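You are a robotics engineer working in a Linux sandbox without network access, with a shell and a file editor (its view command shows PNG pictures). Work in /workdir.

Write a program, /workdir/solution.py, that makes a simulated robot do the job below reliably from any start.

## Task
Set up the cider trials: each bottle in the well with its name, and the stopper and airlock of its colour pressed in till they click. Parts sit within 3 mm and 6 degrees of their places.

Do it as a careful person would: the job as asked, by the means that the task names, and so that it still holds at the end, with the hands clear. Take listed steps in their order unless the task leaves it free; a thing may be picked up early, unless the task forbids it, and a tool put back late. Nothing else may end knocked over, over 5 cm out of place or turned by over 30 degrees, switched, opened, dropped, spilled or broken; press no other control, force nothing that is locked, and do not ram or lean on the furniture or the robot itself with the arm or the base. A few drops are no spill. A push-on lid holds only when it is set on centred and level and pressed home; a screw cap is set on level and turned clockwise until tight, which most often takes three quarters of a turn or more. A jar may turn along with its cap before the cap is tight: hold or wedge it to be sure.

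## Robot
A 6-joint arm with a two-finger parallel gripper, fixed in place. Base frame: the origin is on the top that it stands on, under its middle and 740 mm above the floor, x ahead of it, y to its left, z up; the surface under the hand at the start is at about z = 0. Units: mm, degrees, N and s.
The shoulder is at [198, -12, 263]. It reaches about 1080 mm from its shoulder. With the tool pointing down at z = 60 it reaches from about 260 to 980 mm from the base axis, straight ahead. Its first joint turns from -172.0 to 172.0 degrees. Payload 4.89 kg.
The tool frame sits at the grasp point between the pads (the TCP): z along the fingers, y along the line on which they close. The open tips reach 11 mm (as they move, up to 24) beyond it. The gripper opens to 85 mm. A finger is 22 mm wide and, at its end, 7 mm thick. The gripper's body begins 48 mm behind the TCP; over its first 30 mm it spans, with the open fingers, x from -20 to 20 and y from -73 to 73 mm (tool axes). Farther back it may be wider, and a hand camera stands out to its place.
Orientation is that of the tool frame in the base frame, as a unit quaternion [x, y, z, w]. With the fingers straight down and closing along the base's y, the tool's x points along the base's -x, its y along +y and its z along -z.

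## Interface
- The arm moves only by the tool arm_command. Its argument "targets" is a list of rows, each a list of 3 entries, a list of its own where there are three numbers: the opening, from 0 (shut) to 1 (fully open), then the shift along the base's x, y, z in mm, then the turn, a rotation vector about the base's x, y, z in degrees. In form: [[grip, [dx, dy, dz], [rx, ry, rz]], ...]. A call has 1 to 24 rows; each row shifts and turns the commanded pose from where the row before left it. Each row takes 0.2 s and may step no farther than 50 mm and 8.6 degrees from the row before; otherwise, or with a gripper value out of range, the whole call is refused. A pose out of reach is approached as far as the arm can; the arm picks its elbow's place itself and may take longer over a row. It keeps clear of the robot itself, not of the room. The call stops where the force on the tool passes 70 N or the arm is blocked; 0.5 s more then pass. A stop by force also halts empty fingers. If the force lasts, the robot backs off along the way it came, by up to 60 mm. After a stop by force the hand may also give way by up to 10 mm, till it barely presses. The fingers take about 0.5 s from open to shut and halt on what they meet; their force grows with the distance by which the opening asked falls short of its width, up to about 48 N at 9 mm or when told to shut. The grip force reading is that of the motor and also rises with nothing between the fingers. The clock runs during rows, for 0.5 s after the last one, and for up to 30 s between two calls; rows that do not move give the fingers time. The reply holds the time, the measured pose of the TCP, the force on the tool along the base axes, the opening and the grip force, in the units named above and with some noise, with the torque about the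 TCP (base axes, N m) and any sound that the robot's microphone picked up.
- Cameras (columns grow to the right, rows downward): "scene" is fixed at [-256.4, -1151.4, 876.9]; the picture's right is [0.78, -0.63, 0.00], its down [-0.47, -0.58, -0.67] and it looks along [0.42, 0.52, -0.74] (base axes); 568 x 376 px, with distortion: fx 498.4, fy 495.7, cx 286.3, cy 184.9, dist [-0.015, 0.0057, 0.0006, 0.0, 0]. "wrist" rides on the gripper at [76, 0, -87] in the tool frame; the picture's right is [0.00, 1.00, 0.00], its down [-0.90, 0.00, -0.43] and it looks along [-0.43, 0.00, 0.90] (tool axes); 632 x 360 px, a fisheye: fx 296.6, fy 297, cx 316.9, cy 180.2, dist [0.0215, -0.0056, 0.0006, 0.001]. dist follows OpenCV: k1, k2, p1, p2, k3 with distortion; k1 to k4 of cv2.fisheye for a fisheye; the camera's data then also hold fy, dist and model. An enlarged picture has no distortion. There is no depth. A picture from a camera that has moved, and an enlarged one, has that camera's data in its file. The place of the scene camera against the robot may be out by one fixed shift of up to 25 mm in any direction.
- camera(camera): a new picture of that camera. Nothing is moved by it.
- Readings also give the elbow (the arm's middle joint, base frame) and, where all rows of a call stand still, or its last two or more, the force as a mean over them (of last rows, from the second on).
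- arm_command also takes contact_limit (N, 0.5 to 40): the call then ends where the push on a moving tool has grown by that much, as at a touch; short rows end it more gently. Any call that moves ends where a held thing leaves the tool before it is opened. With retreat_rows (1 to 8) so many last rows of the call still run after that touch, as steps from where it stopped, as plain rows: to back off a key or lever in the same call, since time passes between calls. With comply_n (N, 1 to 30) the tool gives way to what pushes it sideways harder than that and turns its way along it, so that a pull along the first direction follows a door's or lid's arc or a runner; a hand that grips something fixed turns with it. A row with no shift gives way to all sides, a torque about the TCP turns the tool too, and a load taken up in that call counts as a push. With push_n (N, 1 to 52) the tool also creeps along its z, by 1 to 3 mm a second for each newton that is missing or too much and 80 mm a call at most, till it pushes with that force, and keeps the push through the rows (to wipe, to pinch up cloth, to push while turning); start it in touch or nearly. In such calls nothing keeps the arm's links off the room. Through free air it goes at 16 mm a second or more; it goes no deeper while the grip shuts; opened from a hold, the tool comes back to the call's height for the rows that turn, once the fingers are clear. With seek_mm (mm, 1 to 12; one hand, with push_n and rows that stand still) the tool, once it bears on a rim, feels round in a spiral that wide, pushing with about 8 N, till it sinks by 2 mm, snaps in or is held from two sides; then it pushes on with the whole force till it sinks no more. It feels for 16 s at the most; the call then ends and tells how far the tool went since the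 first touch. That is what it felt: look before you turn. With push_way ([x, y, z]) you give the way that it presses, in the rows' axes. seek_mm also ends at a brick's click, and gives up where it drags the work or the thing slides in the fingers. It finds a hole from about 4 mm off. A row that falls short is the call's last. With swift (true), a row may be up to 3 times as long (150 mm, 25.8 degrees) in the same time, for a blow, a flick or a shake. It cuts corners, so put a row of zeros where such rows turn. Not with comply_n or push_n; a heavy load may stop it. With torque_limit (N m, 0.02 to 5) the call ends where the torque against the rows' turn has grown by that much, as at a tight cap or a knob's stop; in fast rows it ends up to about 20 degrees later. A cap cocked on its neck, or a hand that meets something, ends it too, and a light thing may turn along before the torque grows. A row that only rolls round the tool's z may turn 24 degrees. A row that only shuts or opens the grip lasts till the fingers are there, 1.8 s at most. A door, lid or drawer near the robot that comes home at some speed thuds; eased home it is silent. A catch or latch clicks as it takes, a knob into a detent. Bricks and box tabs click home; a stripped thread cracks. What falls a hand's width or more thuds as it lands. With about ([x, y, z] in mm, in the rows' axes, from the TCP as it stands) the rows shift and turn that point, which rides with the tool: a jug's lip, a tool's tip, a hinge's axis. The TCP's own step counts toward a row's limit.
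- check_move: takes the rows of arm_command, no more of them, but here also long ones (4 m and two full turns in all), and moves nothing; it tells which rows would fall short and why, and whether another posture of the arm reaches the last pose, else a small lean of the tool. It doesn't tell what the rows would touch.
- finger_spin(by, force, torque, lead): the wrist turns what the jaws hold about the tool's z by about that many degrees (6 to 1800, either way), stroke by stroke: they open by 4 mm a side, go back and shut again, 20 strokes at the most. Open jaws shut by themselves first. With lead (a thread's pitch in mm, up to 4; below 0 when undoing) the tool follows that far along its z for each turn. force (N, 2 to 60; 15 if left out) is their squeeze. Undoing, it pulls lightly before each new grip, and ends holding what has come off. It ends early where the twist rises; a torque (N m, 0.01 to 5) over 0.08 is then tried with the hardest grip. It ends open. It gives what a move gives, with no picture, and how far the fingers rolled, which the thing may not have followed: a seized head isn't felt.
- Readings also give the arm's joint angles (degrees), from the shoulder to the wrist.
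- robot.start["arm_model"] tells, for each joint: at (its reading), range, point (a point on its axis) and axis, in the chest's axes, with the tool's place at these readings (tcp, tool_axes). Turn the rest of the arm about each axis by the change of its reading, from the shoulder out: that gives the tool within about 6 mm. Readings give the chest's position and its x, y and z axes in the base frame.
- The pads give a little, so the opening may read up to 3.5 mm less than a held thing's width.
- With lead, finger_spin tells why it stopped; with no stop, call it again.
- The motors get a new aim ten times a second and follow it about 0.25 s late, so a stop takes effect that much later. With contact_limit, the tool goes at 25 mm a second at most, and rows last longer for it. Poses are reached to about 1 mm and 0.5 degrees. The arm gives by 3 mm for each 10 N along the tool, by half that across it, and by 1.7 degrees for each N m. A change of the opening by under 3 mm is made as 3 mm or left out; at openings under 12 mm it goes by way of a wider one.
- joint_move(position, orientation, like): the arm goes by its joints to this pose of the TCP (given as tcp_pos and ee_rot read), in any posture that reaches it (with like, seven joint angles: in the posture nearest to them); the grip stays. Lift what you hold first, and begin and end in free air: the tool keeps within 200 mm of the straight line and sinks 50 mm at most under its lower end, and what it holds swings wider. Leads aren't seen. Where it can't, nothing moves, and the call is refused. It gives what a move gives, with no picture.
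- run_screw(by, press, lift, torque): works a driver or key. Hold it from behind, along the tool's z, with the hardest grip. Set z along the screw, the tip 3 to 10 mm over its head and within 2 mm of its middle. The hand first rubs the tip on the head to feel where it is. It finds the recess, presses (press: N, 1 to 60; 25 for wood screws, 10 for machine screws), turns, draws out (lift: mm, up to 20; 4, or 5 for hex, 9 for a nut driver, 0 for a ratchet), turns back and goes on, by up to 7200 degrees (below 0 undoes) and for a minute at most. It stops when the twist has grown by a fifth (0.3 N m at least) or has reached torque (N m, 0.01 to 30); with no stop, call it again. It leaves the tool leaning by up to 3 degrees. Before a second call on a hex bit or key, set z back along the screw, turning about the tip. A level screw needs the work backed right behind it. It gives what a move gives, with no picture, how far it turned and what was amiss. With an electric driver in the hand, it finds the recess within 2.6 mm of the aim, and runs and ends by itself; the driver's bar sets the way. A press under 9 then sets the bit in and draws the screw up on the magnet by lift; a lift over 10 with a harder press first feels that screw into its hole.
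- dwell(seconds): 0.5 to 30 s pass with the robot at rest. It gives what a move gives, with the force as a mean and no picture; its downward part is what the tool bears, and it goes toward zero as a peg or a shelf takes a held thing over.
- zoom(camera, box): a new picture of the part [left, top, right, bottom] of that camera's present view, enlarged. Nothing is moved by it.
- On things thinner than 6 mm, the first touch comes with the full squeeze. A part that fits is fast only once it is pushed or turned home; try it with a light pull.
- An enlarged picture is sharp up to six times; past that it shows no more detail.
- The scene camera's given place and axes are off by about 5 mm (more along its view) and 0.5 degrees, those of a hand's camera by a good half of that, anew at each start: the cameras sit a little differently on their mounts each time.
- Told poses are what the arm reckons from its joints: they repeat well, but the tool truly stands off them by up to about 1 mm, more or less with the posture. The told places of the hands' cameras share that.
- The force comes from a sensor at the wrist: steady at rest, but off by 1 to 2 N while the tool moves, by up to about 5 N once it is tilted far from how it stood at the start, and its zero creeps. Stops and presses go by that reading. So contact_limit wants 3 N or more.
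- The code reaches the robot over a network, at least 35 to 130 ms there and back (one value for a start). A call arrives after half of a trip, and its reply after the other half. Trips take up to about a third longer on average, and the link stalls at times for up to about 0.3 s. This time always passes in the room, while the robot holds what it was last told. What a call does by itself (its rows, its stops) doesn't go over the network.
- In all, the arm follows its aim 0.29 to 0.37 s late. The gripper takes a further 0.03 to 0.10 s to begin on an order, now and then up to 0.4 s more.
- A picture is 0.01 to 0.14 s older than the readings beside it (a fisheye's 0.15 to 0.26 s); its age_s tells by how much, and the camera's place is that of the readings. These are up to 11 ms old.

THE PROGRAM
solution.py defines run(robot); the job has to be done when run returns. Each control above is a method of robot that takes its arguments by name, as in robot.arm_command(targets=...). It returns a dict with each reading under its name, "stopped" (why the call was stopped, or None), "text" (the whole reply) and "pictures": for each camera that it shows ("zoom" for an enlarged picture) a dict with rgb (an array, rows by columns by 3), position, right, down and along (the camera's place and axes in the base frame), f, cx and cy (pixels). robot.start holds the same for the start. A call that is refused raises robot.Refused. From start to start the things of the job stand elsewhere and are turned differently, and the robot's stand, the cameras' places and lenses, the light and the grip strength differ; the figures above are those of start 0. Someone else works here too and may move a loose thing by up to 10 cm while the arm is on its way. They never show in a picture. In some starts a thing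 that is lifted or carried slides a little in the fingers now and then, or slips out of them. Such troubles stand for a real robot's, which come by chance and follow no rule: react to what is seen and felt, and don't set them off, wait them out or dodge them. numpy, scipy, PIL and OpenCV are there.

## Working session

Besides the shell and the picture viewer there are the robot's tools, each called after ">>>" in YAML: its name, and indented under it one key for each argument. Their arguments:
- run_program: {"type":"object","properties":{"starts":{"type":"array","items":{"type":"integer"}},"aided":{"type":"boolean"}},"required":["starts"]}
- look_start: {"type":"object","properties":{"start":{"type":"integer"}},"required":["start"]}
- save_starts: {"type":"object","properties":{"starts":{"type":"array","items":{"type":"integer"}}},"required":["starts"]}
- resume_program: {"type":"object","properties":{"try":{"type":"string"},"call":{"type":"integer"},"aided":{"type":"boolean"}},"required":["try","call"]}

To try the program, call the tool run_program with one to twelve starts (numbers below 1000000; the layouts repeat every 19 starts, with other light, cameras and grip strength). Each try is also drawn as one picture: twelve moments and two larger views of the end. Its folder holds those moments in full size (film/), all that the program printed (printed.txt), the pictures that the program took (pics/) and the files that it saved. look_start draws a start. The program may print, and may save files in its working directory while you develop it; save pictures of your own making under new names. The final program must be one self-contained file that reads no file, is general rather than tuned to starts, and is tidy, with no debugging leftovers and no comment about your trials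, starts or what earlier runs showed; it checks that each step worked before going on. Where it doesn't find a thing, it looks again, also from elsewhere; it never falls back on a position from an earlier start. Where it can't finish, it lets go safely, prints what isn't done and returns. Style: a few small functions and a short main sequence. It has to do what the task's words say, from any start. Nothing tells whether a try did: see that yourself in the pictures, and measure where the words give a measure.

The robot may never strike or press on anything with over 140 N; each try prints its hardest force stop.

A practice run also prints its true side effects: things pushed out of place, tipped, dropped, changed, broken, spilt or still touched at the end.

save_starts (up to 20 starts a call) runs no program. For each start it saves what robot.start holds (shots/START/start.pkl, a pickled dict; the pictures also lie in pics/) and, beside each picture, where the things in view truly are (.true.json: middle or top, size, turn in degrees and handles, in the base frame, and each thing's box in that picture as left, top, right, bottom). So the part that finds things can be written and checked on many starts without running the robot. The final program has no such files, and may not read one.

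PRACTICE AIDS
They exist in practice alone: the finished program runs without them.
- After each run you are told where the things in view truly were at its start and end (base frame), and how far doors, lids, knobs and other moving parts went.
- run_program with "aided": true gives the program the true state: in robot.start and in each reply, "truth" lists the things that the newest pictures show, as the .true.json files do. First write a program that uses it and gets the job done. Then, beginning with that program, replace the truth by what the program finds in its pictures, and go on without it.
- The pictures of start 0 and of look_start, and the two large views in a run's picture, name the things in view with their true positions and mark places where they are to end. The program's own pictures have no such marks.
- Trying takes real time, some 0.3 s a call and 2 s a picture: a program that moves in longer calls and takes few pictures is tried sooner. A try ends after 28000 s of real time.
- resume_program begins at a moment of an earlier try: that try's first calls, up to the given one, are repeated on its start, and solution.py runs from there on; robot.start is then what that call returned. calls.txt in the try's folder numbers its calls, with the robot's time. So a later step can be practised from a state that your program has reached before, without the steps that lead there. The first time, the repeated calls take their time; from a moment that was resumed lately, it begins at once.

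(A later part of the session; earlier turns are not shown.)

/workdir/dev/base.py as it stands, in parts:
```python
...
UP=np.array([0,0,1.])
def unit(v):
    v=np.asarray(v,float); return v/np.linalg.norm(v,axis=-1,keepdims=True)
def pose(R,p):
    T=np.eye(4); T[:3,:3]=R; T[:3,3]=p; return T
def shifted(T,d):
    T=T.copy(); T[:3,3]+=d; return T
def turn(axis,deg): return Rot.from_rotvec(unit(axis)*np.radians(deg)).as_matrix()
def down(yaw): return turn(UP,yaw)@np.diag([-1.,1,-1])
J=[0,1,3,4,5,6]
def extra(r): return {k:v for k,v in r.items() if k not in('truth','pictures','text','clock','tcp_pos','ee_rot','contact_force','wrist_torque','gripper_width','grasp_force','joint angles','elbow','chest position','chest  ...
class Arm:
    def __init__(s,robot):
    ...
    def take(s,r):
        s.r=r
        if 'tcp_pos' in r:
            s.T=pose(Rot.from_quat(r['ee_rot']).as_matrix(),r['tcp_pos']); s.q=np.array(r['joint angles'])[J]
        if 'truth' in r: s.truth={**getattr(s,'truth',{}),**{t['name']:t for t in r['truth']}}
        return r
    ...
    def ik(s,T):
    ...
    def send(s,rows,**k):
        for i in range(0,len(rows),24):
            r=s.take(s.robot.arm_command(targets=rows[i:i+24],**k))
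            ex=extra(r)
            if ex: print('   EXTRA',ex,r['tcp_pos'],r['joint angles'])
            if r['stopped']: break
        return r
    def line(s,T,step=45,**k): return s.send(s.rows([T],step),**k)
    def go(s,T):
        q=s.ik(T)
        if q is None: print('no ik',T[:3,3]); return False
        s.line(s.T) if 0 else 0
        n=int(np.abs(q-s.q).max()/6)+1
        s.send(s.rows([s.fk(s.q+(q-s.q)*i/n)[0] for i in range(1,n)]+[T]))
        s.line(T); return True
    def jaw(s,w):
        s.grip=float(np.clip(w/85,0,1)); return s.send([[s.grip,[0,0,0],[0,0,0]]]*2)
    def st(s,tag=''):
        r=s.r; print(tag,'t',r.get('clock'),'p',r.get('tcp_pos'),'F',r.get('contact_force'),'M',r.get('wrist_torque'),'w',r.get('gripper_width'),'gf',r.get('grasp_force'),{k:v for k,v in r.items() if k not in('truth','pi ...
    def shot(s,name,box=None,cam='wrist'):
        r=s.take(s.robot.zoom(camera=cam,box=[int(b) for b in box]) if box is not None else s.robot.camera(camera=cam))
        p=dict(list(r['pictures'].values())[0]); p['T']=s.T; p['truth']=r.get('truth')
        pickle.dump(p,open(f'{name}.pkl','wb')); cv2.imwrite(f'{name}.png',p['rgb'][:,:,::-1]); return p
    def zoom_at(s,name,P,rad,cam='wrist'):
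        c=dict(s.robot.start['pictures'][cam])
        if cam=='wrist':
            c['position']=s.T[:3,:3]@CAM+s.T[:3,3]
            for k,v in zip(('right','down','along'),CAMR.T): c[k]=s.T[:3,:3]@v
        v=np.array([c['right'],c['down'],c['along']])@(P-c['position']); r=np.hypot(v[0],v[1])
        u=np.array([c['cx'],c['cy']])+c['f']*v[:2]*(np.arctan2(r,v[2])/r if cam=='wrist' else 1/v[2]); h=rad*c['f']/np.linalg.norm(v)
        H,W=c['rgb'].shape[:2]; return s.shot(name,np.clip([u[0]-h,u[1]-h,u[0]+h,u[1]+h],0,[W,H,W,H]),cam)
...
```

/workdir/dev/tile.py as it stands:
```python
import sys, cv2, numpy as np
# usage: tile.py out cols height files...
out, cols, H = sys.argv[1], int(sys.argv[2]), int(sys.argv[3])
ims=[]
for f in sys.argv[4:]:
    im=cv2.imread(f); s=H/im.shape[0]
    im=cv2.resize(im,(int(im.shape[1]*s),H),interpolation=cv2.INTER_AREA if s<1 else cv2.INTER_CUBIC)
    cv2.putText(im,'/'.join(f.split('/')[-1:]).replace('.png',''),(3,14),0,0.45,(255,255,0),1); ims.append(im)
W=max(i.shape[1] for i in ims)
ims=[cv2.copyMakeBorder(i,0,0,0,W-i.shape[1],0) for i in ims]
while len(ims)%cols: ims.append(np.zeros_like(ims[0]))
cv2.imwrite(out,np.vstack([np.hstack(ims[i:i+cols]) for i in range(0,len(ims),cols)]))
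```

>>> run_program:
  starts: [1]
  aided: true

```text
start 1: the program ran to its end; ended at 104 s after 75 calls; force stops 0; side effects: none; picture: runs/005_start1/film.png
truly, at the start (base frame, mm): sweet cider bottle middle [379.0, -359.0, 68.0], turned 102.0 degrees; dry cider bottle middle [426.0, -263.0, 68.0], turned 77.0 degrees; perry bottle middle [138.0, -613.0, 68.0], turned 138.0 degrees; red stopper middle [222.0, -668.0, 13.0], turned -153.0 degrees; red airlock middle [363.0, -436.0, 16.0], turned 116.0 degrees; yellow stopper middle [192.0, -921.0, 13.0], turned 152.0 degrees; yellow airlock middle [135.0, -511.0, 16.0], turned 34.0 degrees; green stopper middle [376.0, -686.0, 13.0], turned 79.0 degrees; green airlock middle [124.0, -786.0, 16.0], turned -135.0 degrees; airlock board middle [235.0, -765.0, 13.0], turned -90.0 degrees; leaflet middle [528.0, -727.0, 133.0], turned -88.0 degrees
truly, at the end (base frame, mm): sweet cider bottle middle [379.0, -359.0, 68.0], turned 102.0 degrees; dry cider bottle middle [426.0, -263.0, 68.0], turned 77.0 degrees; perry bottle middle [138.0, -613.0, 68.0], turned 138.0 degrees; red stopper middle [222.0, -668.0, 13.0], turned -153.0 degrees; red airlock middle [363.0, -436.0, 16.0], turned 116.0 degrees; yellow stopper middle [192.0, -921.0, 13.0], turned 152.0 degrees; yellow airlock middle [135.0, -511.0, 16.0], turned 34.0 degrees; green stopper middle [376.0, -686.0, 13.0], turned 79.0 degrees; green airlock middle [124.0, -786.0, 16.0], turned -135.0 degrees; demerara jar middle [585.0, -60.0, 63.0], turned -96.0 degrees
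3 -739.6  130.7] [-77.4  59.6  43.6  90.1  86.9  12.2]
st_side [ 277.65 -686.    147.49] [ 278.3 -685.7  148.8] [-96.4  40.   89.5 123.7  48.7 -98.4]
   EXTRA {'out of reach, approached as far as the arm can': "row 5 (row 5: the arm would meet the robot's body; short by 36.0 mm and 1.0 degrees)"} [98.5, -669.2, 251.8] [-112.3, 32.0, 0.0, 82.4, 92.3, 50.1, -120.5]
   EXTRA {'out of reach, approached as far as the arm can': "row 1 (row 1: the arm would meet the robot's body; short by 39.0 mm and 2.0 degrees)"} [98.7, -669.2, 251.9] [-112.2, 32.0, 0.0, 82.4, 92.3, 50.1, -120.5]
   EXTRA {'out of reach, approached as far as the arm can': "row 1 (row 1: the arm would meet the robot's body; short by 40.0 mm and 2.0 degrees)"} [98.7, -669.2, 251.9] [-112.2, 32.0, 0.0, 82.4, 92.3, 50.1, -120.5]
   EXTRA {'out of reach, approached as far as the arm can': "row 1 (row 1: the arm would meet the robot's body; short by 40.0 mm and 2.0 degrees)"} [98.7, -669.2, 251.9] [-112.2, 32.0, 0.0, 82.4, 92.3, 50.1, -120.5]
bo_side [ -45.64 -613.    213.  ] [  98.7 -669.2  251.9] [-112.2   32.    82.4   92.3   50.1 -120.5]
   EXTRA {'out of reach, approached as far as the arm can': "row 1 (row 1: the arm would meet the robot's body; short by 6.0 mm and 0.0 degrees)"} [98.9, -669.4, 253.4] [-112.2, 31.9, 0.0, 82.3, 92.1, 50.1, -120.5]
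bo_top [ 191.73 -613.    252.7 ] [ 192.1 -613.1  252.6] [-84.9  23.8  90.5 112.8 103.6 -84.6]
rack0 [ 308.86 -520.    352.73] [ 309.1 -519.5  353. ] [-72.5  14.3  87.2  97.1 102.7 -71.9]
   EXTRA {'mean force': [0.66, -0.65, 0.77]} [309.1, -519.5, 353.0] [-72.5, 14.3, 0.0, 87.2, 97.1, 102.7, -71.9]
rack-90 [ 255.   -573.86  352.73] [ 254.8 -573.8  352.8] [-84.6  22.1  74.6  83.1  88.5   5.3]
   EXTRA {'mean force': [-0.18, 0.32, -1.03]} [254.8, -573.8, 352.7] [-84.6, 22.1, 0.0, 74.6, 83.1, 88.5, 5.3]
rack-170 [ 201.96 -529.35  352.73] [ 202.7 -529.5  352.2] [-95.1   6.6  96.9  99.8  76.8  74.8]
   EXTRA {'mean force': [-0.67, 0.42, -0.99]} [202.7, -529.4, 352.2] [-95.1, 6.6, 0.0, 96.9, 99.8, 76.8, 74.8]
rack90 [ 255.   -466.14  352.73] [ 254.3 -466.2  352.9] [ -81.7   -4.9  112.8  121.2   92.1 -171.7]
   EXTRA {'mean force': [0.14, -0.11, 0.98]} [254.3, -466.3, 353.0] [-81.8, -4.9, 0.0, 112.9, 121.3, 92.1, -171.7]
rack_side [ 255.   -290.63  261.36] [ 254.2 -289.8  260.7] [-68.8 -22.5 157.7 174.9 103.8  16.1]
   EXTRA {'mean force': [0.51, -0.3, 2.7]} [254.2, -289.8, 260.7] [-68.8, -22.5, 0.0, 157.7, 174.9, 103.8, 16.1]
no ik [ 235.   -818.78  260.  ]
```

```bash
cd /workdir; head -30 runs/005*/printed.txt | cut -c1-200; cd runs/005*; python3 ../../dev/tile.py ../../dev/t.png 4 440 al_top.png yal_top.png st_top.png st_side.png bo_top.png rack0.png rack-90.png rack_side.png; ls
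```

```text
 t 0.9 p [165.8, -604.8, 309.7] F [0.1, 0.0, 0.2] M [0.0, 0.01, 0.0] w 85.2 gf 0.1 {}
 t 1.9 p [165.8, -604.8, 309.7] F [0.1, -0.1, -0.2] M [0.01, 0.02, 0.0] w 85.2 gf 0.0 {}
 t 2.8 p [167.1, -604.9, 309.9] F [0.2, -0.3, 0.0] M [0.04, 0.03, -0.01] w 85.2 gf 0.1 {}
   EXTRA {'mean force': [0.1, -0.2, 0.02]} [166.9, -604.9, 310.0] [-92.6, 17.2, 0.0, 90.2, 107.4, 90.0, -92.6]
no ik [ 124.   -732.27  260.  ]
   EXTRA {'mean force': [0.11, -0.15, 0.03]} [166.9, -604.9, 310.0] [-92.6, 17.2, 0.0, 90.2, 107.4, 90.0, -92.6]
al_top2 [  86.01 -748.01  133.7 ] [  85.9 -747.3  134.3] [-102.    40.7   85.1  133.3   78.8  123.8]
yal_top [ 135.   -564.76  173.7 ] [ 134.4 -565.7  173.1] [-95.5  26.   97.  109.4  91.3  -5.4]
st_top [ 376.   -739.73  130.7 ] [ 376.3 -739.6  130.7] [-77.4  59.6  43.6  90.1  86.9  12.2]
st_side [ 277.65 -686.    147.49] [ 278.3 -685.7  148.8] [-96.4  40.   89.5 123.7  48.7 -98.4]
   EXTRA {'out of reach, approached as far as the arm can': "row 5 (row 5: the arm would meet the robot's body; short by 36.0 mm and 1.0 degrees)"} [98.5, -669.2, 251.8] [-112.3, 32.0, 0.0, 82.4, 92.3
   EXTRA {'out of reach, approached as far as the arm can': "row 1 (row 1: the arm would meet the robot's body; short by 39.0 mm and 2.0 degrees)"} [98.7, -669.2, 251.9] [-112.2, 32.0, 0.0, 82.4, 92.3
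   EXTRA {'out of reach, approached as far as the arm can': "row 1 (row 1: the arm would meet the robot's body; short by 40.0 mm and 2.0 degrees)"} [98.7, -669.2, 251.9] [-112.2, 32.0, 0.0, 82.4, 92.3
   EXTRA {'out of reach, approached as far as the arm can': "row 1 (row 1: the arm would meet the robot's body; short by 40.0 mm and 2.0 degrees)"} [98.7, -669.2, 251.9] [-112.2, 32.0, 0.0, 82.4, 92.3
bo_side [ -45.64 -613.    213.  ] [  98.7 -669.2  251.9] [-112.2   32.    82.4   92.3   50.1 -120.5]
   EXTRA {'out of reach, approached as far as the arm can': "row 1 (row 1: the arm would meet the robot's body; short by 6.0 mm and 0.0 degrees)"} [98.9, -669.4, 253.4] [-112.2, 31.9, 0.0, 82.3, 92.1,
bo_top [ 191.73 -613.    252.7 ] [ 192.1 -613.1  252.6] [-84.9  23.8  90.5 112.8 103.6 -84.6]
rack0 [ 308.86 -520.    352.73] [ 309.1 -519.5  353. ] [-72.5  14.3  87.2  97.1 102.7 -71.9]
   EXTRA {'mean force': [0.66, -0.65, 0.77]} [309.1, -519.5, 353.0] [-72.5, 14.3, 0.0, 87.2, 97.1, 102.7, -71.9]
rack-90 [ 255.   -573.86  352.73] [ 254.8 -573.8  352.8] [-84.6  22.1  74.6  83.1  88.5   5.3]
   EXTRA {'mean force': [-0.18, 0.32, -1.03]} [254.8, -573.8, 352.7] [-84.6, 22.1, 0.0, 74.6, 83.1, 88.5, 5.3]
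rack-170 [ 201.96 -529.35  352.73] [ 202.7 -529.5  352.2] [-95.1   6.6  96.9  99.8  76.8  74.8]
   EXTRA {'mean force': [-0.67, 0.42, -0.99]} [202.7, -529.4, 352.2] [-95.1, 6.6, 0.0, 96.9, 99.8, 76.8, 74.8]
rack90 [ 255.   -466.14  352.73] [ 254.3 -466.2  352.9] [ -81.7   -4.9  112.8  121.2   92.1 -171.7]
   EXTRA {'mean force': [0.14, -0.11, 0.98]} [254.3, -466.3, 353.0] [-81.8, -4.9, 0.0, 112.9, 121.3, 92.1, -171.7]
rack_side [ 255.   -290.63  261.36] [ 254.2 -289.8  260.7] [-68.8 -22.5 157.7 174.9 103.8  16.1]
   EXTRA {'mean force': [0.51, -0.3, 2.7]} [254.2, -289.8, 260.7] [-68.8, -22.5, 0.0, 157.7, 174.9, 103.8, 16.1]
no ik [ 235.   -818.78  260.  ]
al_top2.pkl
al_top2.png
bo_side.pkl
bo_side.png
bo_top.pkl
bo_top.png
calls.txt
film
film.png
full.pkl
full.png
pics
printed.txt
rack-170.pkl
rack-170.png
rack-90.pkl
rack-90.png
rack0.pkl
rack0.png
rack90.pkl
rack90.png
rack_side.pkl
rack_side.png
solution.py
st_side.pkl
st_side.png
st_top.pkl
st_top.png
yal_top.pkl
yal_top.png[ WARN:0@0.008] global loadsave.cpp:275 findDecoder imread_('al_top.png'): can't open/read file: check file path/integrity
Traceback (most recent call last):
  File "/workdir/runs/005_start1/../../dev/tile.py", line 6, in <module>
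    im=cv2.imread(f); s=H/im.shape[0]
                          ^^^^^^^^
AttributeError: 'NoneType' object has no attribute 'shape'
```

View /workdir/dev/t.png

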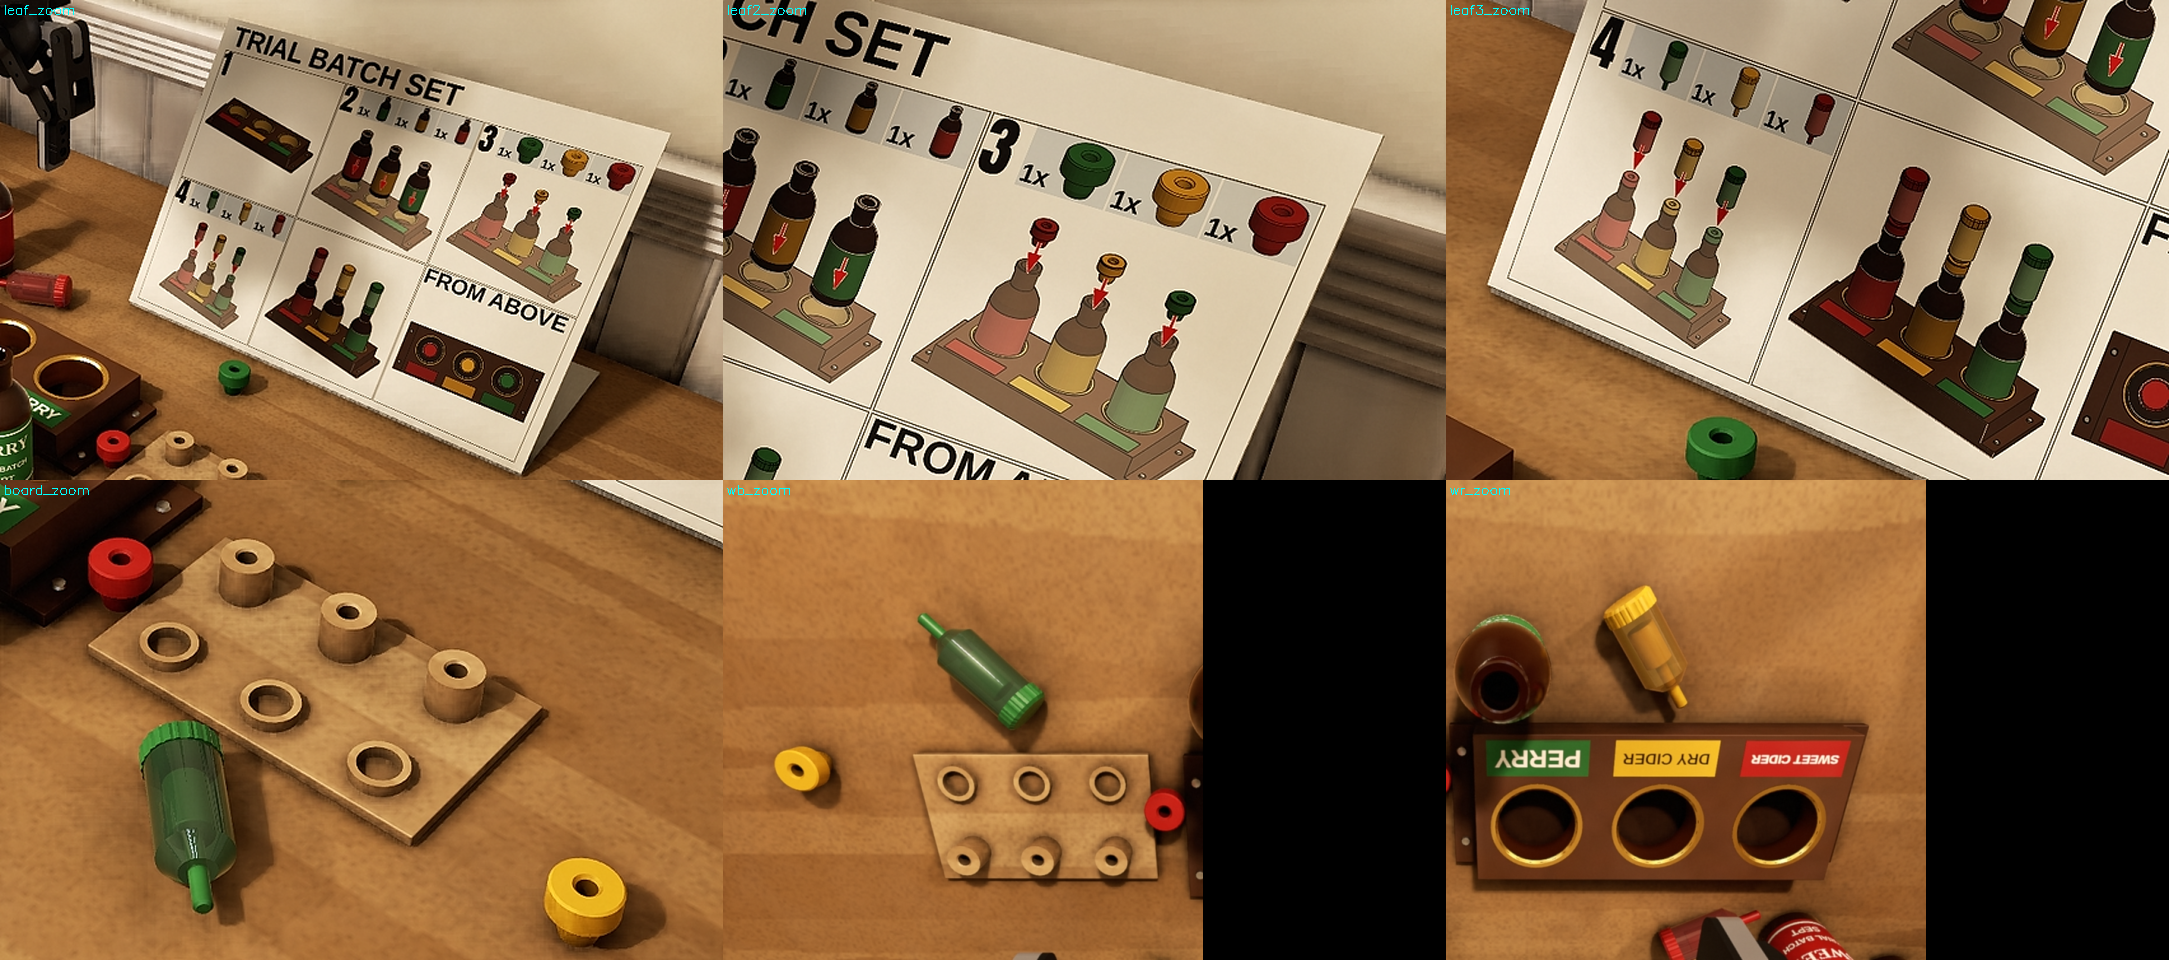

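```bash
cd /workdir/runs/005*; python3 ../../dev/tile.py ../../dev/t.png 4 400 al_top2.png yal_top.png st_top.png st_side.png bo_top.png rack0.png rack-90.png rack_side.png
```

```text
(no output)
```

View /workdir/dev/t.png

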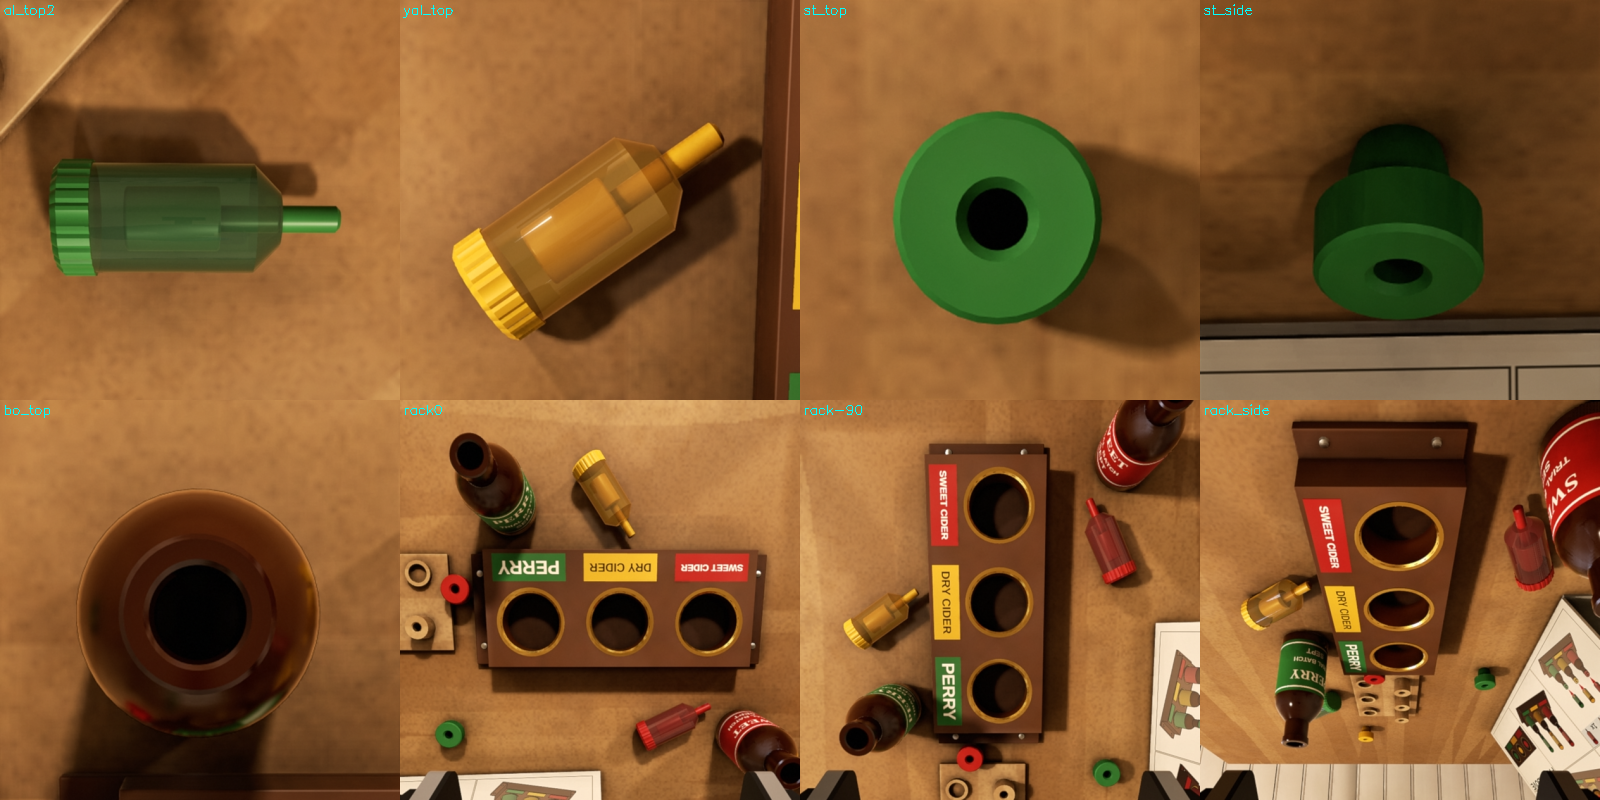

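```bash
cd /workdir; cat > dev/rect.py <<'E'
import numpy as np, cv2, pickle, json
def proj(p,P):
    v=(P-np.array(p['position']))@np.array([p['right'],p['down'],p['along']]).T
    return v[...,:2]/v[...,2:]*p['f']+[p['cx'],p['cy']]
def rect(p,O,U,V,ur,vr,s,grid=10):
    u=np.arange(ur[0],ur[1],1/s); v=np.arange(vr[1],vr[0],-1/s)
    P=np.array(O)+u[None,:,None]*np.array(U)+v[:,None,None]*np.array(V)
    m=proj(p,P).astype(np.float32); im=cv2.remap(p['rgb'],m[...,0],m[...,1],cv2.INTER_CUBIC)[:,:,::-1].copy()
    im=(255*(im/255.)**.7).astype(np.uint8); g=im.copy()
    for x in range(-400,400,grid):
        if ur[0]<x<ur[1]: X=int((x-ur[0])*s); cv2.line(g,(X,0),(X,9999),(255,255,255),1); cv2.putText(im,str(x),(X+1,10),0,.35,(255,255,0))
        if vr[0]<x<vr[1]: Y=int((vr[1]-x)*s); cv2.line(g,(0,Y),(9999,Y),(255,255,255),1); cv2.putText(im,str(x),(1,Y-1),0,.35,(255,255,0))
    return cv2.addWeighted(im,.75,g,.25,0)
def L(f):
    if f.endswith('pkl'): return pickle.load(open(f,'rb'))
    p=json.load(open(f[:-3]+'json')); p['rgb']=cv2.imread(f)[:,:,::-1].copy(); return p
E
cat > dev/m1.py <<'E'
from rect import *
d='runs/005_start1/'
a=np.radians(-135-90+180)
p=L(d+'al_top2.pkl'); U=np.array([np.cos(np.radians(45)),np.sin(np.radians(45)),0]); V=np.cross([0,0,1],U)
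A=rect(p,[124,-786,16],U,V,(-50,50),(-25,25),9,5)
p=L(d+'st_top.pkl'); B=rect(p,[376,-686,26],[1,0,0],[0,1,0],(-18,18),(-18.75,18.75),12,5)
p=L(d+'bo_top.pkl'); C=rect(p,[138,-613,135],[1,0,0],[0,1,0],(-18,18),(-18.75,18.75),12,5)
p=L(d+'st_side.pkl'); D=rect(p,[376,-686,0],[0,1,0],[0,0,1],(-18,18),(-15,35),9,5)
p=L('runs/003_start1/pics/001_zoom.png')
p=L(d+'rack_side.pkl'); P=np.array([138,-613,0.]); U=np.cross([0,0,1],p['position']-P); U/=np.linalg.norm(U)
E_=rect(p,P,U,[0,0,1],(-45,45),(-25,155),2.5,10)
W=1800
pad=lambda i: cv2.copyMakeBorder(i,0,450-i.shape[0],0,0,0) if i.shape[0]<450 else i[:450]
r1=np.hstack([pad(x) for x in (A,B)]); r2=np.hstack([pad(x) for x in (C,D,E_)])
r2=cv2.copyMakeBorder(r2,0,0,0,r1.shape[1]-r2.shape[1],0)
cv2.imwrite('dev/t.png',np.vstack([r1,r2]))
# triangulate rack features
from scipy import ndimage
for n in ['rack0','rack-90','rack-170','rack90']:
    p=L(d+n+'.pkl'); print(n,p['f'],p['position'])
cv2.imwrite('dev/t2.png',np.vstack([rect(L(d+n+'.pkl'),[245,-520,35],[0,1,0],[-1,0,0],(-160,160),(-70,70),3.5,10) for n in ['rack0','rack-170']]))
E
PYTHONPATH=dev python3 dev/m1.py
```

```text
Traceback (most recent call last):
  File "/workdir/dev/m1.py", line 1, in <module>
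    from rect import *
  File "/workdir/dev/rect.py", line 1, in <module>
    import numpy as np, cv2, pickle, json
ModuleNotFoundError: No module named 'cv2'
```

View /workdir/dev/t.png

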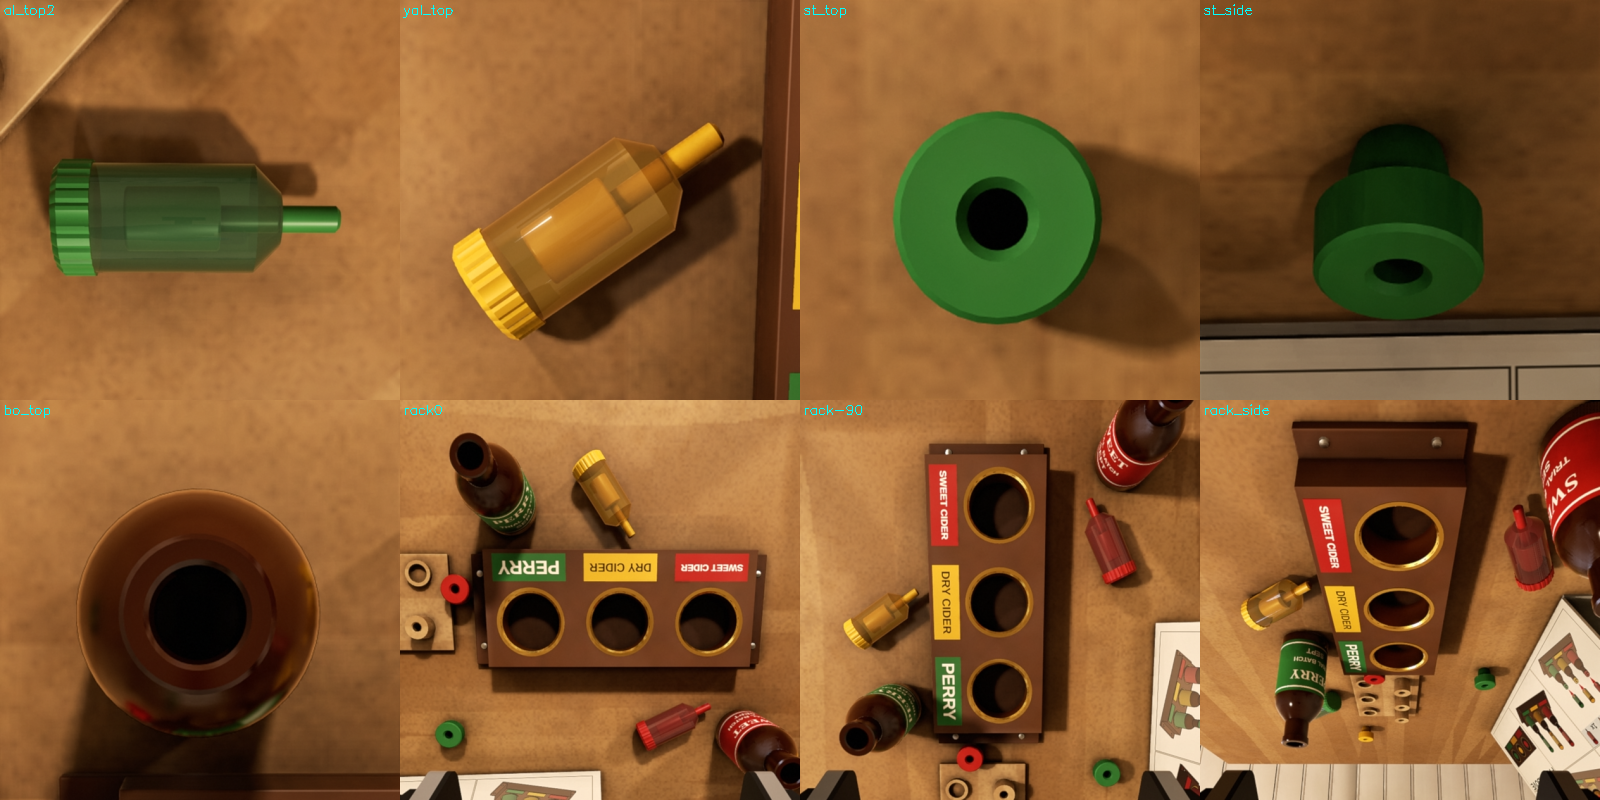

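View /workdir/dev/t2.png

```text
The path /workdir/dev/t2.png does not exist. Please provide a valid path.
```

```bash
cd /workdir; python3 dev/m1.py
```

```text
rack0 646.8 [ 254.2 -520.9  455. ]
rack-90 646.8 [ 253.9 -521.   454.8]
rack-170 643.6 [ 254.6 -521.6  454.5]
rack90 646.8 [ 253.3 -521.3  455. ]
```

View /workdir/dev/t.png

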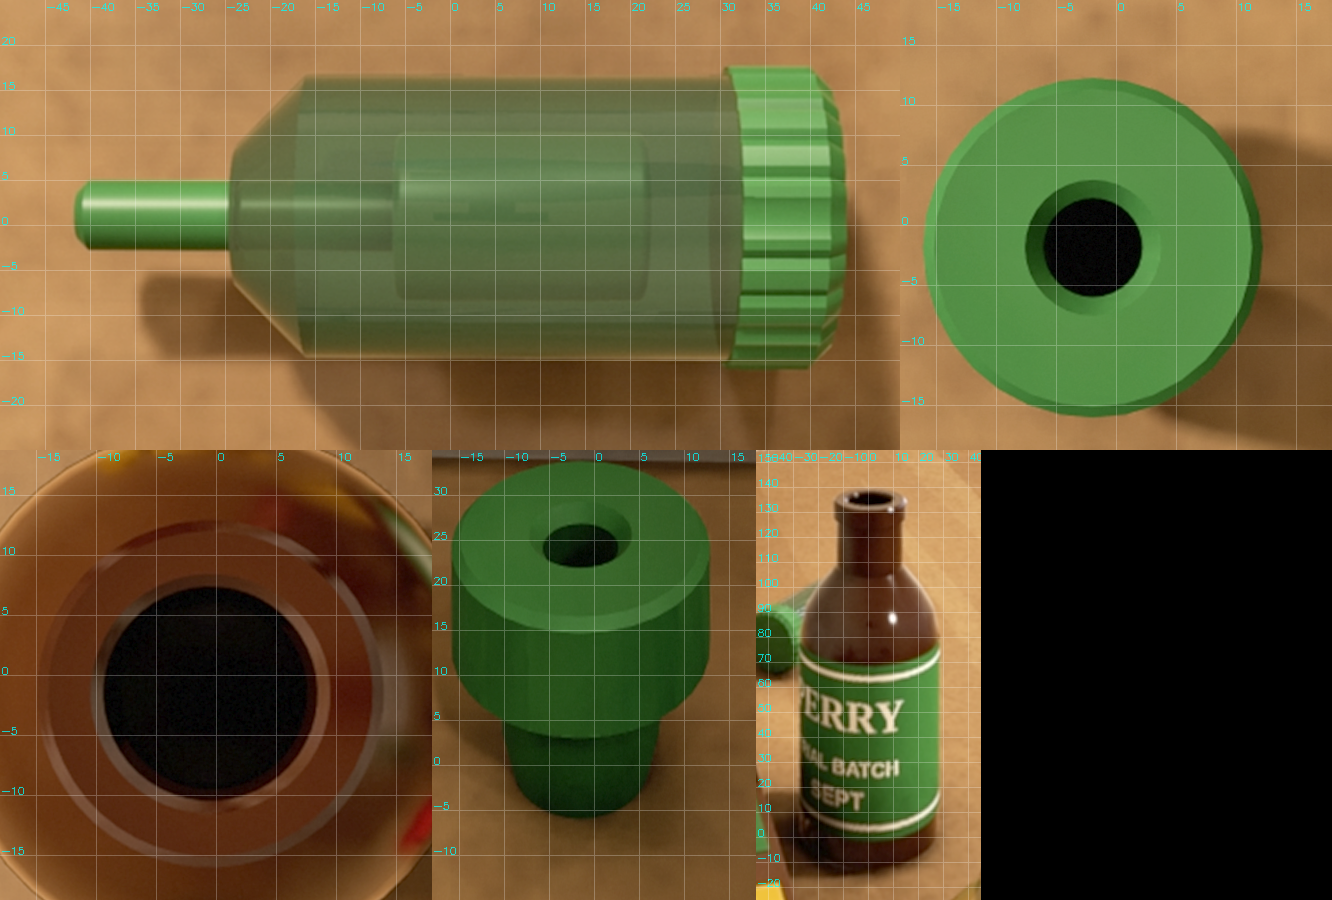

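View /workdir/dev/t2.png

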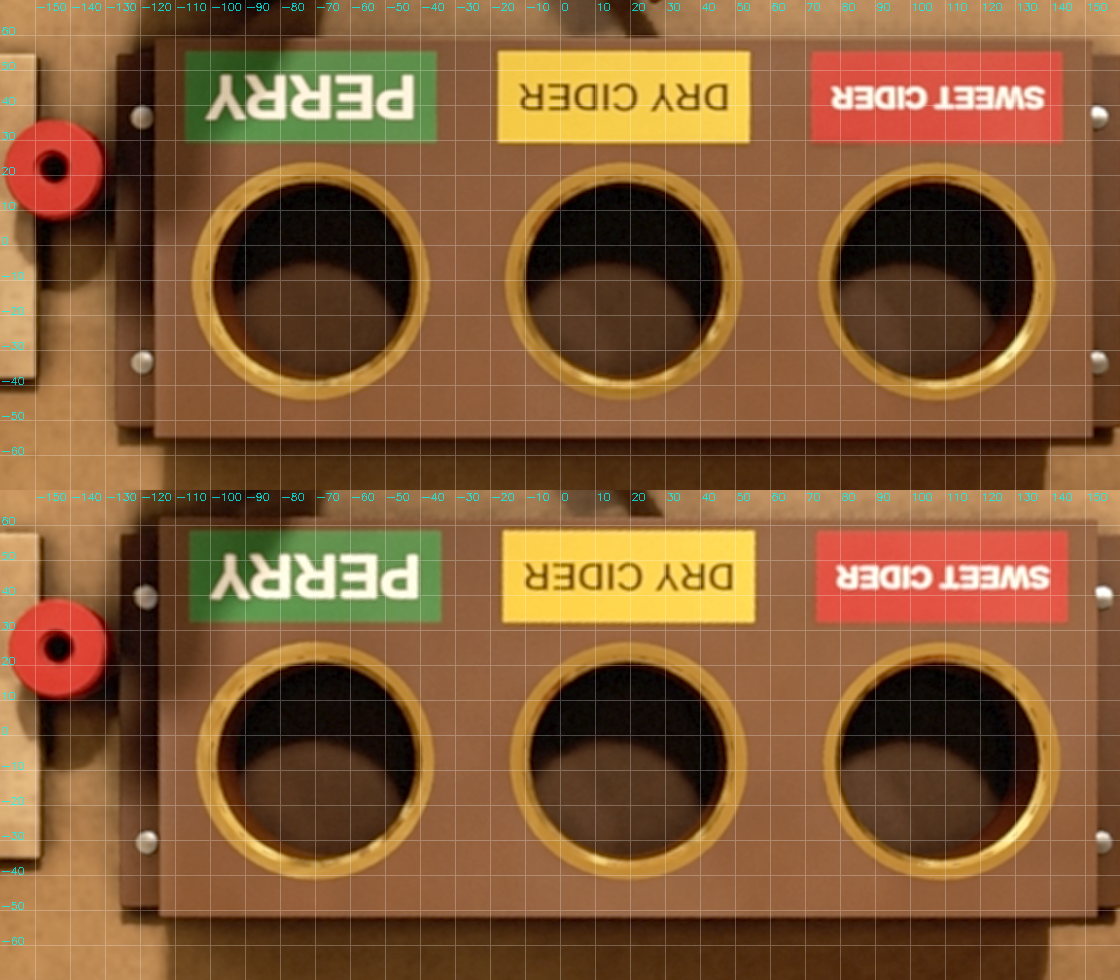

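```bash
cd /workdir; python3 - <<'E'
s=open('dev/base.py').read()
s=s.replace("'chest axes',\"joints allow a turn about the tool's z of\") and v is not None}\nclass","'chest axes','mean force',\"joints allow a turn about the tool's z of\") and v is not None}\nclass")
open('dev/base.py','w').write(s)
E
cat > dev/e2.py <<'E'
def run(robot):
    a=Arm(robot)
    C=lambda n: np.array(a.truth[n]['centre'])
    def tr(n): a.shot('x',cam='scene'); t=a.truth[n]; print('   TRUTH',n,t['centre'],t['tilt'],t['yaw'])
    W=np.array([253.5,-592,0])
    R=down(0)
    b=C('perry bottle'); G=pose(R,[b[0],b[1],135])
    a.jaw(55); a.go(shifted(G,[0,0,140])); a.line(G); a.st('pre'); a.jaw(0); a.st('grip')
    a.line(shifted(G,[0,0,70])); a.take(robot.dwell(seconds=.5)); a.st('lift'); a.shot('bot_held'); tr('perry bottle')
    a.line(pose(R,W+[0,0,190])); a.line(pose(R,W+[0,0,120]),contact_limit=8); a.st('down'); tr('perry bottle')
    a.jaw(50); a.line(pose(R,W+[0,0,250])); tr('perry bottle'); a.shot('bot_in')
    b=C('perry bottle'); top=b[2]+67.5
    s=C('green stopper'); G=pose(R,[s[0],s[1],37])
    R=down(-90);G=pose(R,[s[0],s[1],37])
    a.go(shifted(G,[0,0,200])); a.line(G); a.st('pre'); a.jaw(0); a.st('grip')
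    a.line(shifted(G,[0,0,200])); a.shot('st_held'); tr('green stopper')
    a.go(pose(R,[b[0],b[1],top+80])); a.line(pose(R,[b[0],b[1],top+45])); a.shot('st_over'); a.zoom_at('st_overz',np.array([b[0],b[1],top+15]),35)
    for i in range(22):
        r=a.send([[0,[0,0,-2],[0,0,0]]]); a.st(f'p{i}')
        if 'click' in r['text'] or r['stopped'] or r['contact_force'][2]>50: break
    tr('green stopper'); a.jaw(50); a.line(shifted(a.T,[0,0,100])); tr('green stopper'); a.shot('st_in')
    s=C('green stopper'); top=s[2]+13
    c=C('green airlock'); u=unit([1,1,0]); th=np.radians(45)
    z=-u*np.sin(th)-UP*np.cos(th); x=-u*np.cos(th)+UP*np.sin(th); R=np.c_[x,np.cross(z,x),z]
    G=pose(R,c+12*u-16*z); print('G',G[:3,3],a.ik(G))
    a.line(shifted(a.T,[0,0,50])); a.go(shifted(G,[0,0,200])); a.line(shifted(G,-40*z)); a.line(G,contact_limit=8); a.st('pre'); a.jaw(0); a.st('grip')
    a.line(shifted(G,[0,0,240])); a.shot('al_held'); tr('green airlock')
    O=pose(np.c_[np.cross(np.cross(u,UP),u),np.cross(u,UP)*-1,u],c); 
    if np.linalg.det(O[:3,:3])<0: O[:3,1]*=-1
    H=np.linalg.inv(O)@G
    best=None
    for yaw in range(0,360,15):
        P=pose(turn(UP,yaw),[s[0],s[1],top+42+6])@H; q=a.ik(P)
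        if q is not None: print(yaw,q,P[:3,2])
        if q is not None and (best is None or P[0,2]<best[0,2]) and abs(P[0,2])<.6: best=P
    P=best; a.go(shifted(P,[0,0,60])); a.line(P); a.line(P); a.shot('al_over'); a.zoom_at('al_overz',np.array([s[0],s[1],top+10]),35); tr('green airlock')
    for i in range(22):
        r=a.send([[0,[0,0,-2],[0,0,0]]]); a.st(f'p{i}')
        if 'click' in r['text'] or r['stopped'] or r['contact_force'][2]>50: break
    tr('green airlock'); a.jaw(55); a.line(shifted(a.T,-70*a.T[:3,2])); tr('green airlock'); a.shot('al_in')
E
cat dev/base.py dev/e2.py > solution.py
```

```text
(no output)
```

>>> run_program:
  starts: [1]
  aided: true

```text
start 1: the program ran to its end; ended at 108 s after 100 calls; force stops 0; side effects: none; picture: runs/006_start1/film.png
truly, at the start (base frame, mm): sweet cider bottle middle [379.0, -359.0, 68.0], turned 102.0 degrees; dry cider bottle middle [426.0, -263.0, 68.0], turned 77.0 degrees; perry bottle middle [138.0, -613.0, 68.0], turned 138.0 degrees; red stopper middle [222.0, -668.0, 13.0], turned -153.0 degrees; red airlock middle [363.0, -436.0, 16.0], turned 116.0 degrees; yellow stopper middle [192.0, -921.0, 13.0], turned 152.0 degrees; yellow airlock middle [135.0, -511.0, 16.0], turned 34.0 degrees; green stopper middle [376.0, -686.0, 13.0], turned 79.0 degrees; green airlock middle [124.0, -786.0, 16.0], turned -135.0 degrees; airlock board middle [235.0, -765.0, 13.0], turned -90.0 degrees; leaflet middle [528.0, -727.0, 133.0], turned -88.0 degrees
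truly, at the end (base frame, mm): sweet cider bottle middle [379.0, -359.0, 68.0], turned 102.0 degrees; dry cider bottle middle [426.0, -263.0, 68.0], turned 77.0 degrees; perry bottle middle [255.0, -590.0, 76.0], turned 137.0 degrees; red stopper middle [222.0, -668.0, 13.0], turned -153.0 degrees; red airlock middle [363.0, -436.0, 16.0], turned 116.0 degrees; yellow stopper middle [192.0, -921.0, 13.0], turned 152.0 degrees; yellow airlock middle [135.0, -511.0, 16.0], turned 34.0 degrees; green stopper middle [255.0, -590.0, 142.0], turned 84.0 degrees; green airlock middle [124.0, -786.0, 16.0], turned -135.0 degrees; airlock board middle [235.0, -765.0, 13.0], turned -90.0 degrees; leaflet middle [528.0, -727.0, 133.0], turned -88.0 degrees
30.1, 58.5]
p15 t 99.0 p [262.8, -583.0, 194.8] F [1.5, -1.0, 4.9] M [0.46, -0.19, -0.13] w 0.0 gf 40.3 {'hardest press of base, trunk or arm so far': '65 N', 'stops so far': 1}
   EXTRA {'hardest press of base, trunk or arm so far': '65 N', 'stops so far': 1} [263.0, -582.9, 192.8] [-68.8, 29.5, 0.0, 111.4, 162.3, 130.1, 58.5]
p16 t 99.9 p [263.0, -582.9, 192.8] F [1.9, -0.9, 4.3] M [0.4, -0.11, -0.15] w 0.0 gf 41.7 {'hardest press of base, trunk or arm so far': '65 N', 'stops so far': 1}
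   EXTRA {'hardest press of base, trunk or arm so far': '65 N', 'stops so far': 1} [262.8, -582.9, 190.6] [-68.8, 29.7, 0.0, 111.5, 162.6, 130.1, 58.5]
p17 t 100.9 p [262.8, -582.9, 190.6] F [1.8, -0.8, 4.3] M [0.4, -0.13, -0.12] w 0.0 gf 41.1 {'hardest press of base, trunk or arm so far': '65 N', 'stops so far': 1}
   EXTRA {'hardest press of base, trunk or arm so far': '65 N', 'stops so far': 1} [262.9, -583.0, 188.3] [-68.8, 30.0, 0.0, 111.5, 162.9, 130.1, 58.5]
p18 t 101.8 p [262.9, -583.0, 188.3] F [1.3, -0.8, 4.7] M [0.41, -0.2, -0.1] w 0.0 gf 40.5 {'hardest press of base, trunk or arm so far': '65 N', 'stops so far': 1}
   EXTRA {'hardest press of base, trunk or arm so far': '65 N', 'stops so far': 1} [262.7, -582.8, 186.3] [-68.8, 30.2, 0.0, 111.6, 163.1, 130.1, 58.5]
p19 t 102.8 p [262.7, -582.8, 186.3] F [1.4, -0.8, 4.7] M [0.41, -0.19, -0.11] w 0.0 gf 41.1 {'hardest press of base, trunk or arm so far': '65 N', 'stops so far': 1}
   EXTRA {'hardest press of base, trunk or arm so far': '65 N', 'stops so far': 1} [262.9, -582.8, 184.3] [-68.8, 30.5, 0.0, 111.6, 163.4, 130.1, 58.5]
p20 t 103.7 p [262.9, -582.8, 184.3] F [1.8, -0.8, 4.7] M [0.43, -0.16, -0.13] w 0.0 gf 41.4 {'hardest press of base, trunk or arm so far': '65 N', 'stops so far': 1}
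   EXTRA {'hardest press of base, trunk or arm so far': '65 N', 'stops so far': 1} [262.7, -582.8, 182.1] [-68.8, 30.7, 0.0, 111.7, 163.7, 130.1, 58.5]
p21 t 104.7 p [262.7, -582.8, 182.1] F [1.8, -0.7, 4.6] M [0.4, -0.15, -0.12] w 0.0 gf 41.0 {'hardest press of base, trunk or arm so far': '65 N', 'stops so far': 1}
   TRUTH green airlock [124.0, -786.0, 16.0] 89 -135.0
   EXTRA {'hardest press of base, trunk or arm so far': '65 N', 'stops so far': 1} [262.7, -582.9, 182.1] [-68.8, 30.7, 0.0, 111.9, 164.3, 129.9, 58.0]
   EXTRA {'hardest press of base, trunk or arm so far': '65 N', 'stops so far': 1} [296.8, -547.7, 231.6] [-64.0, 23.6, 0.0, 111.8, 153.3, 131.6, 63.9]
   TRUTH green airlock [124.0, -786.0, 16.0] 89 -135.0
```

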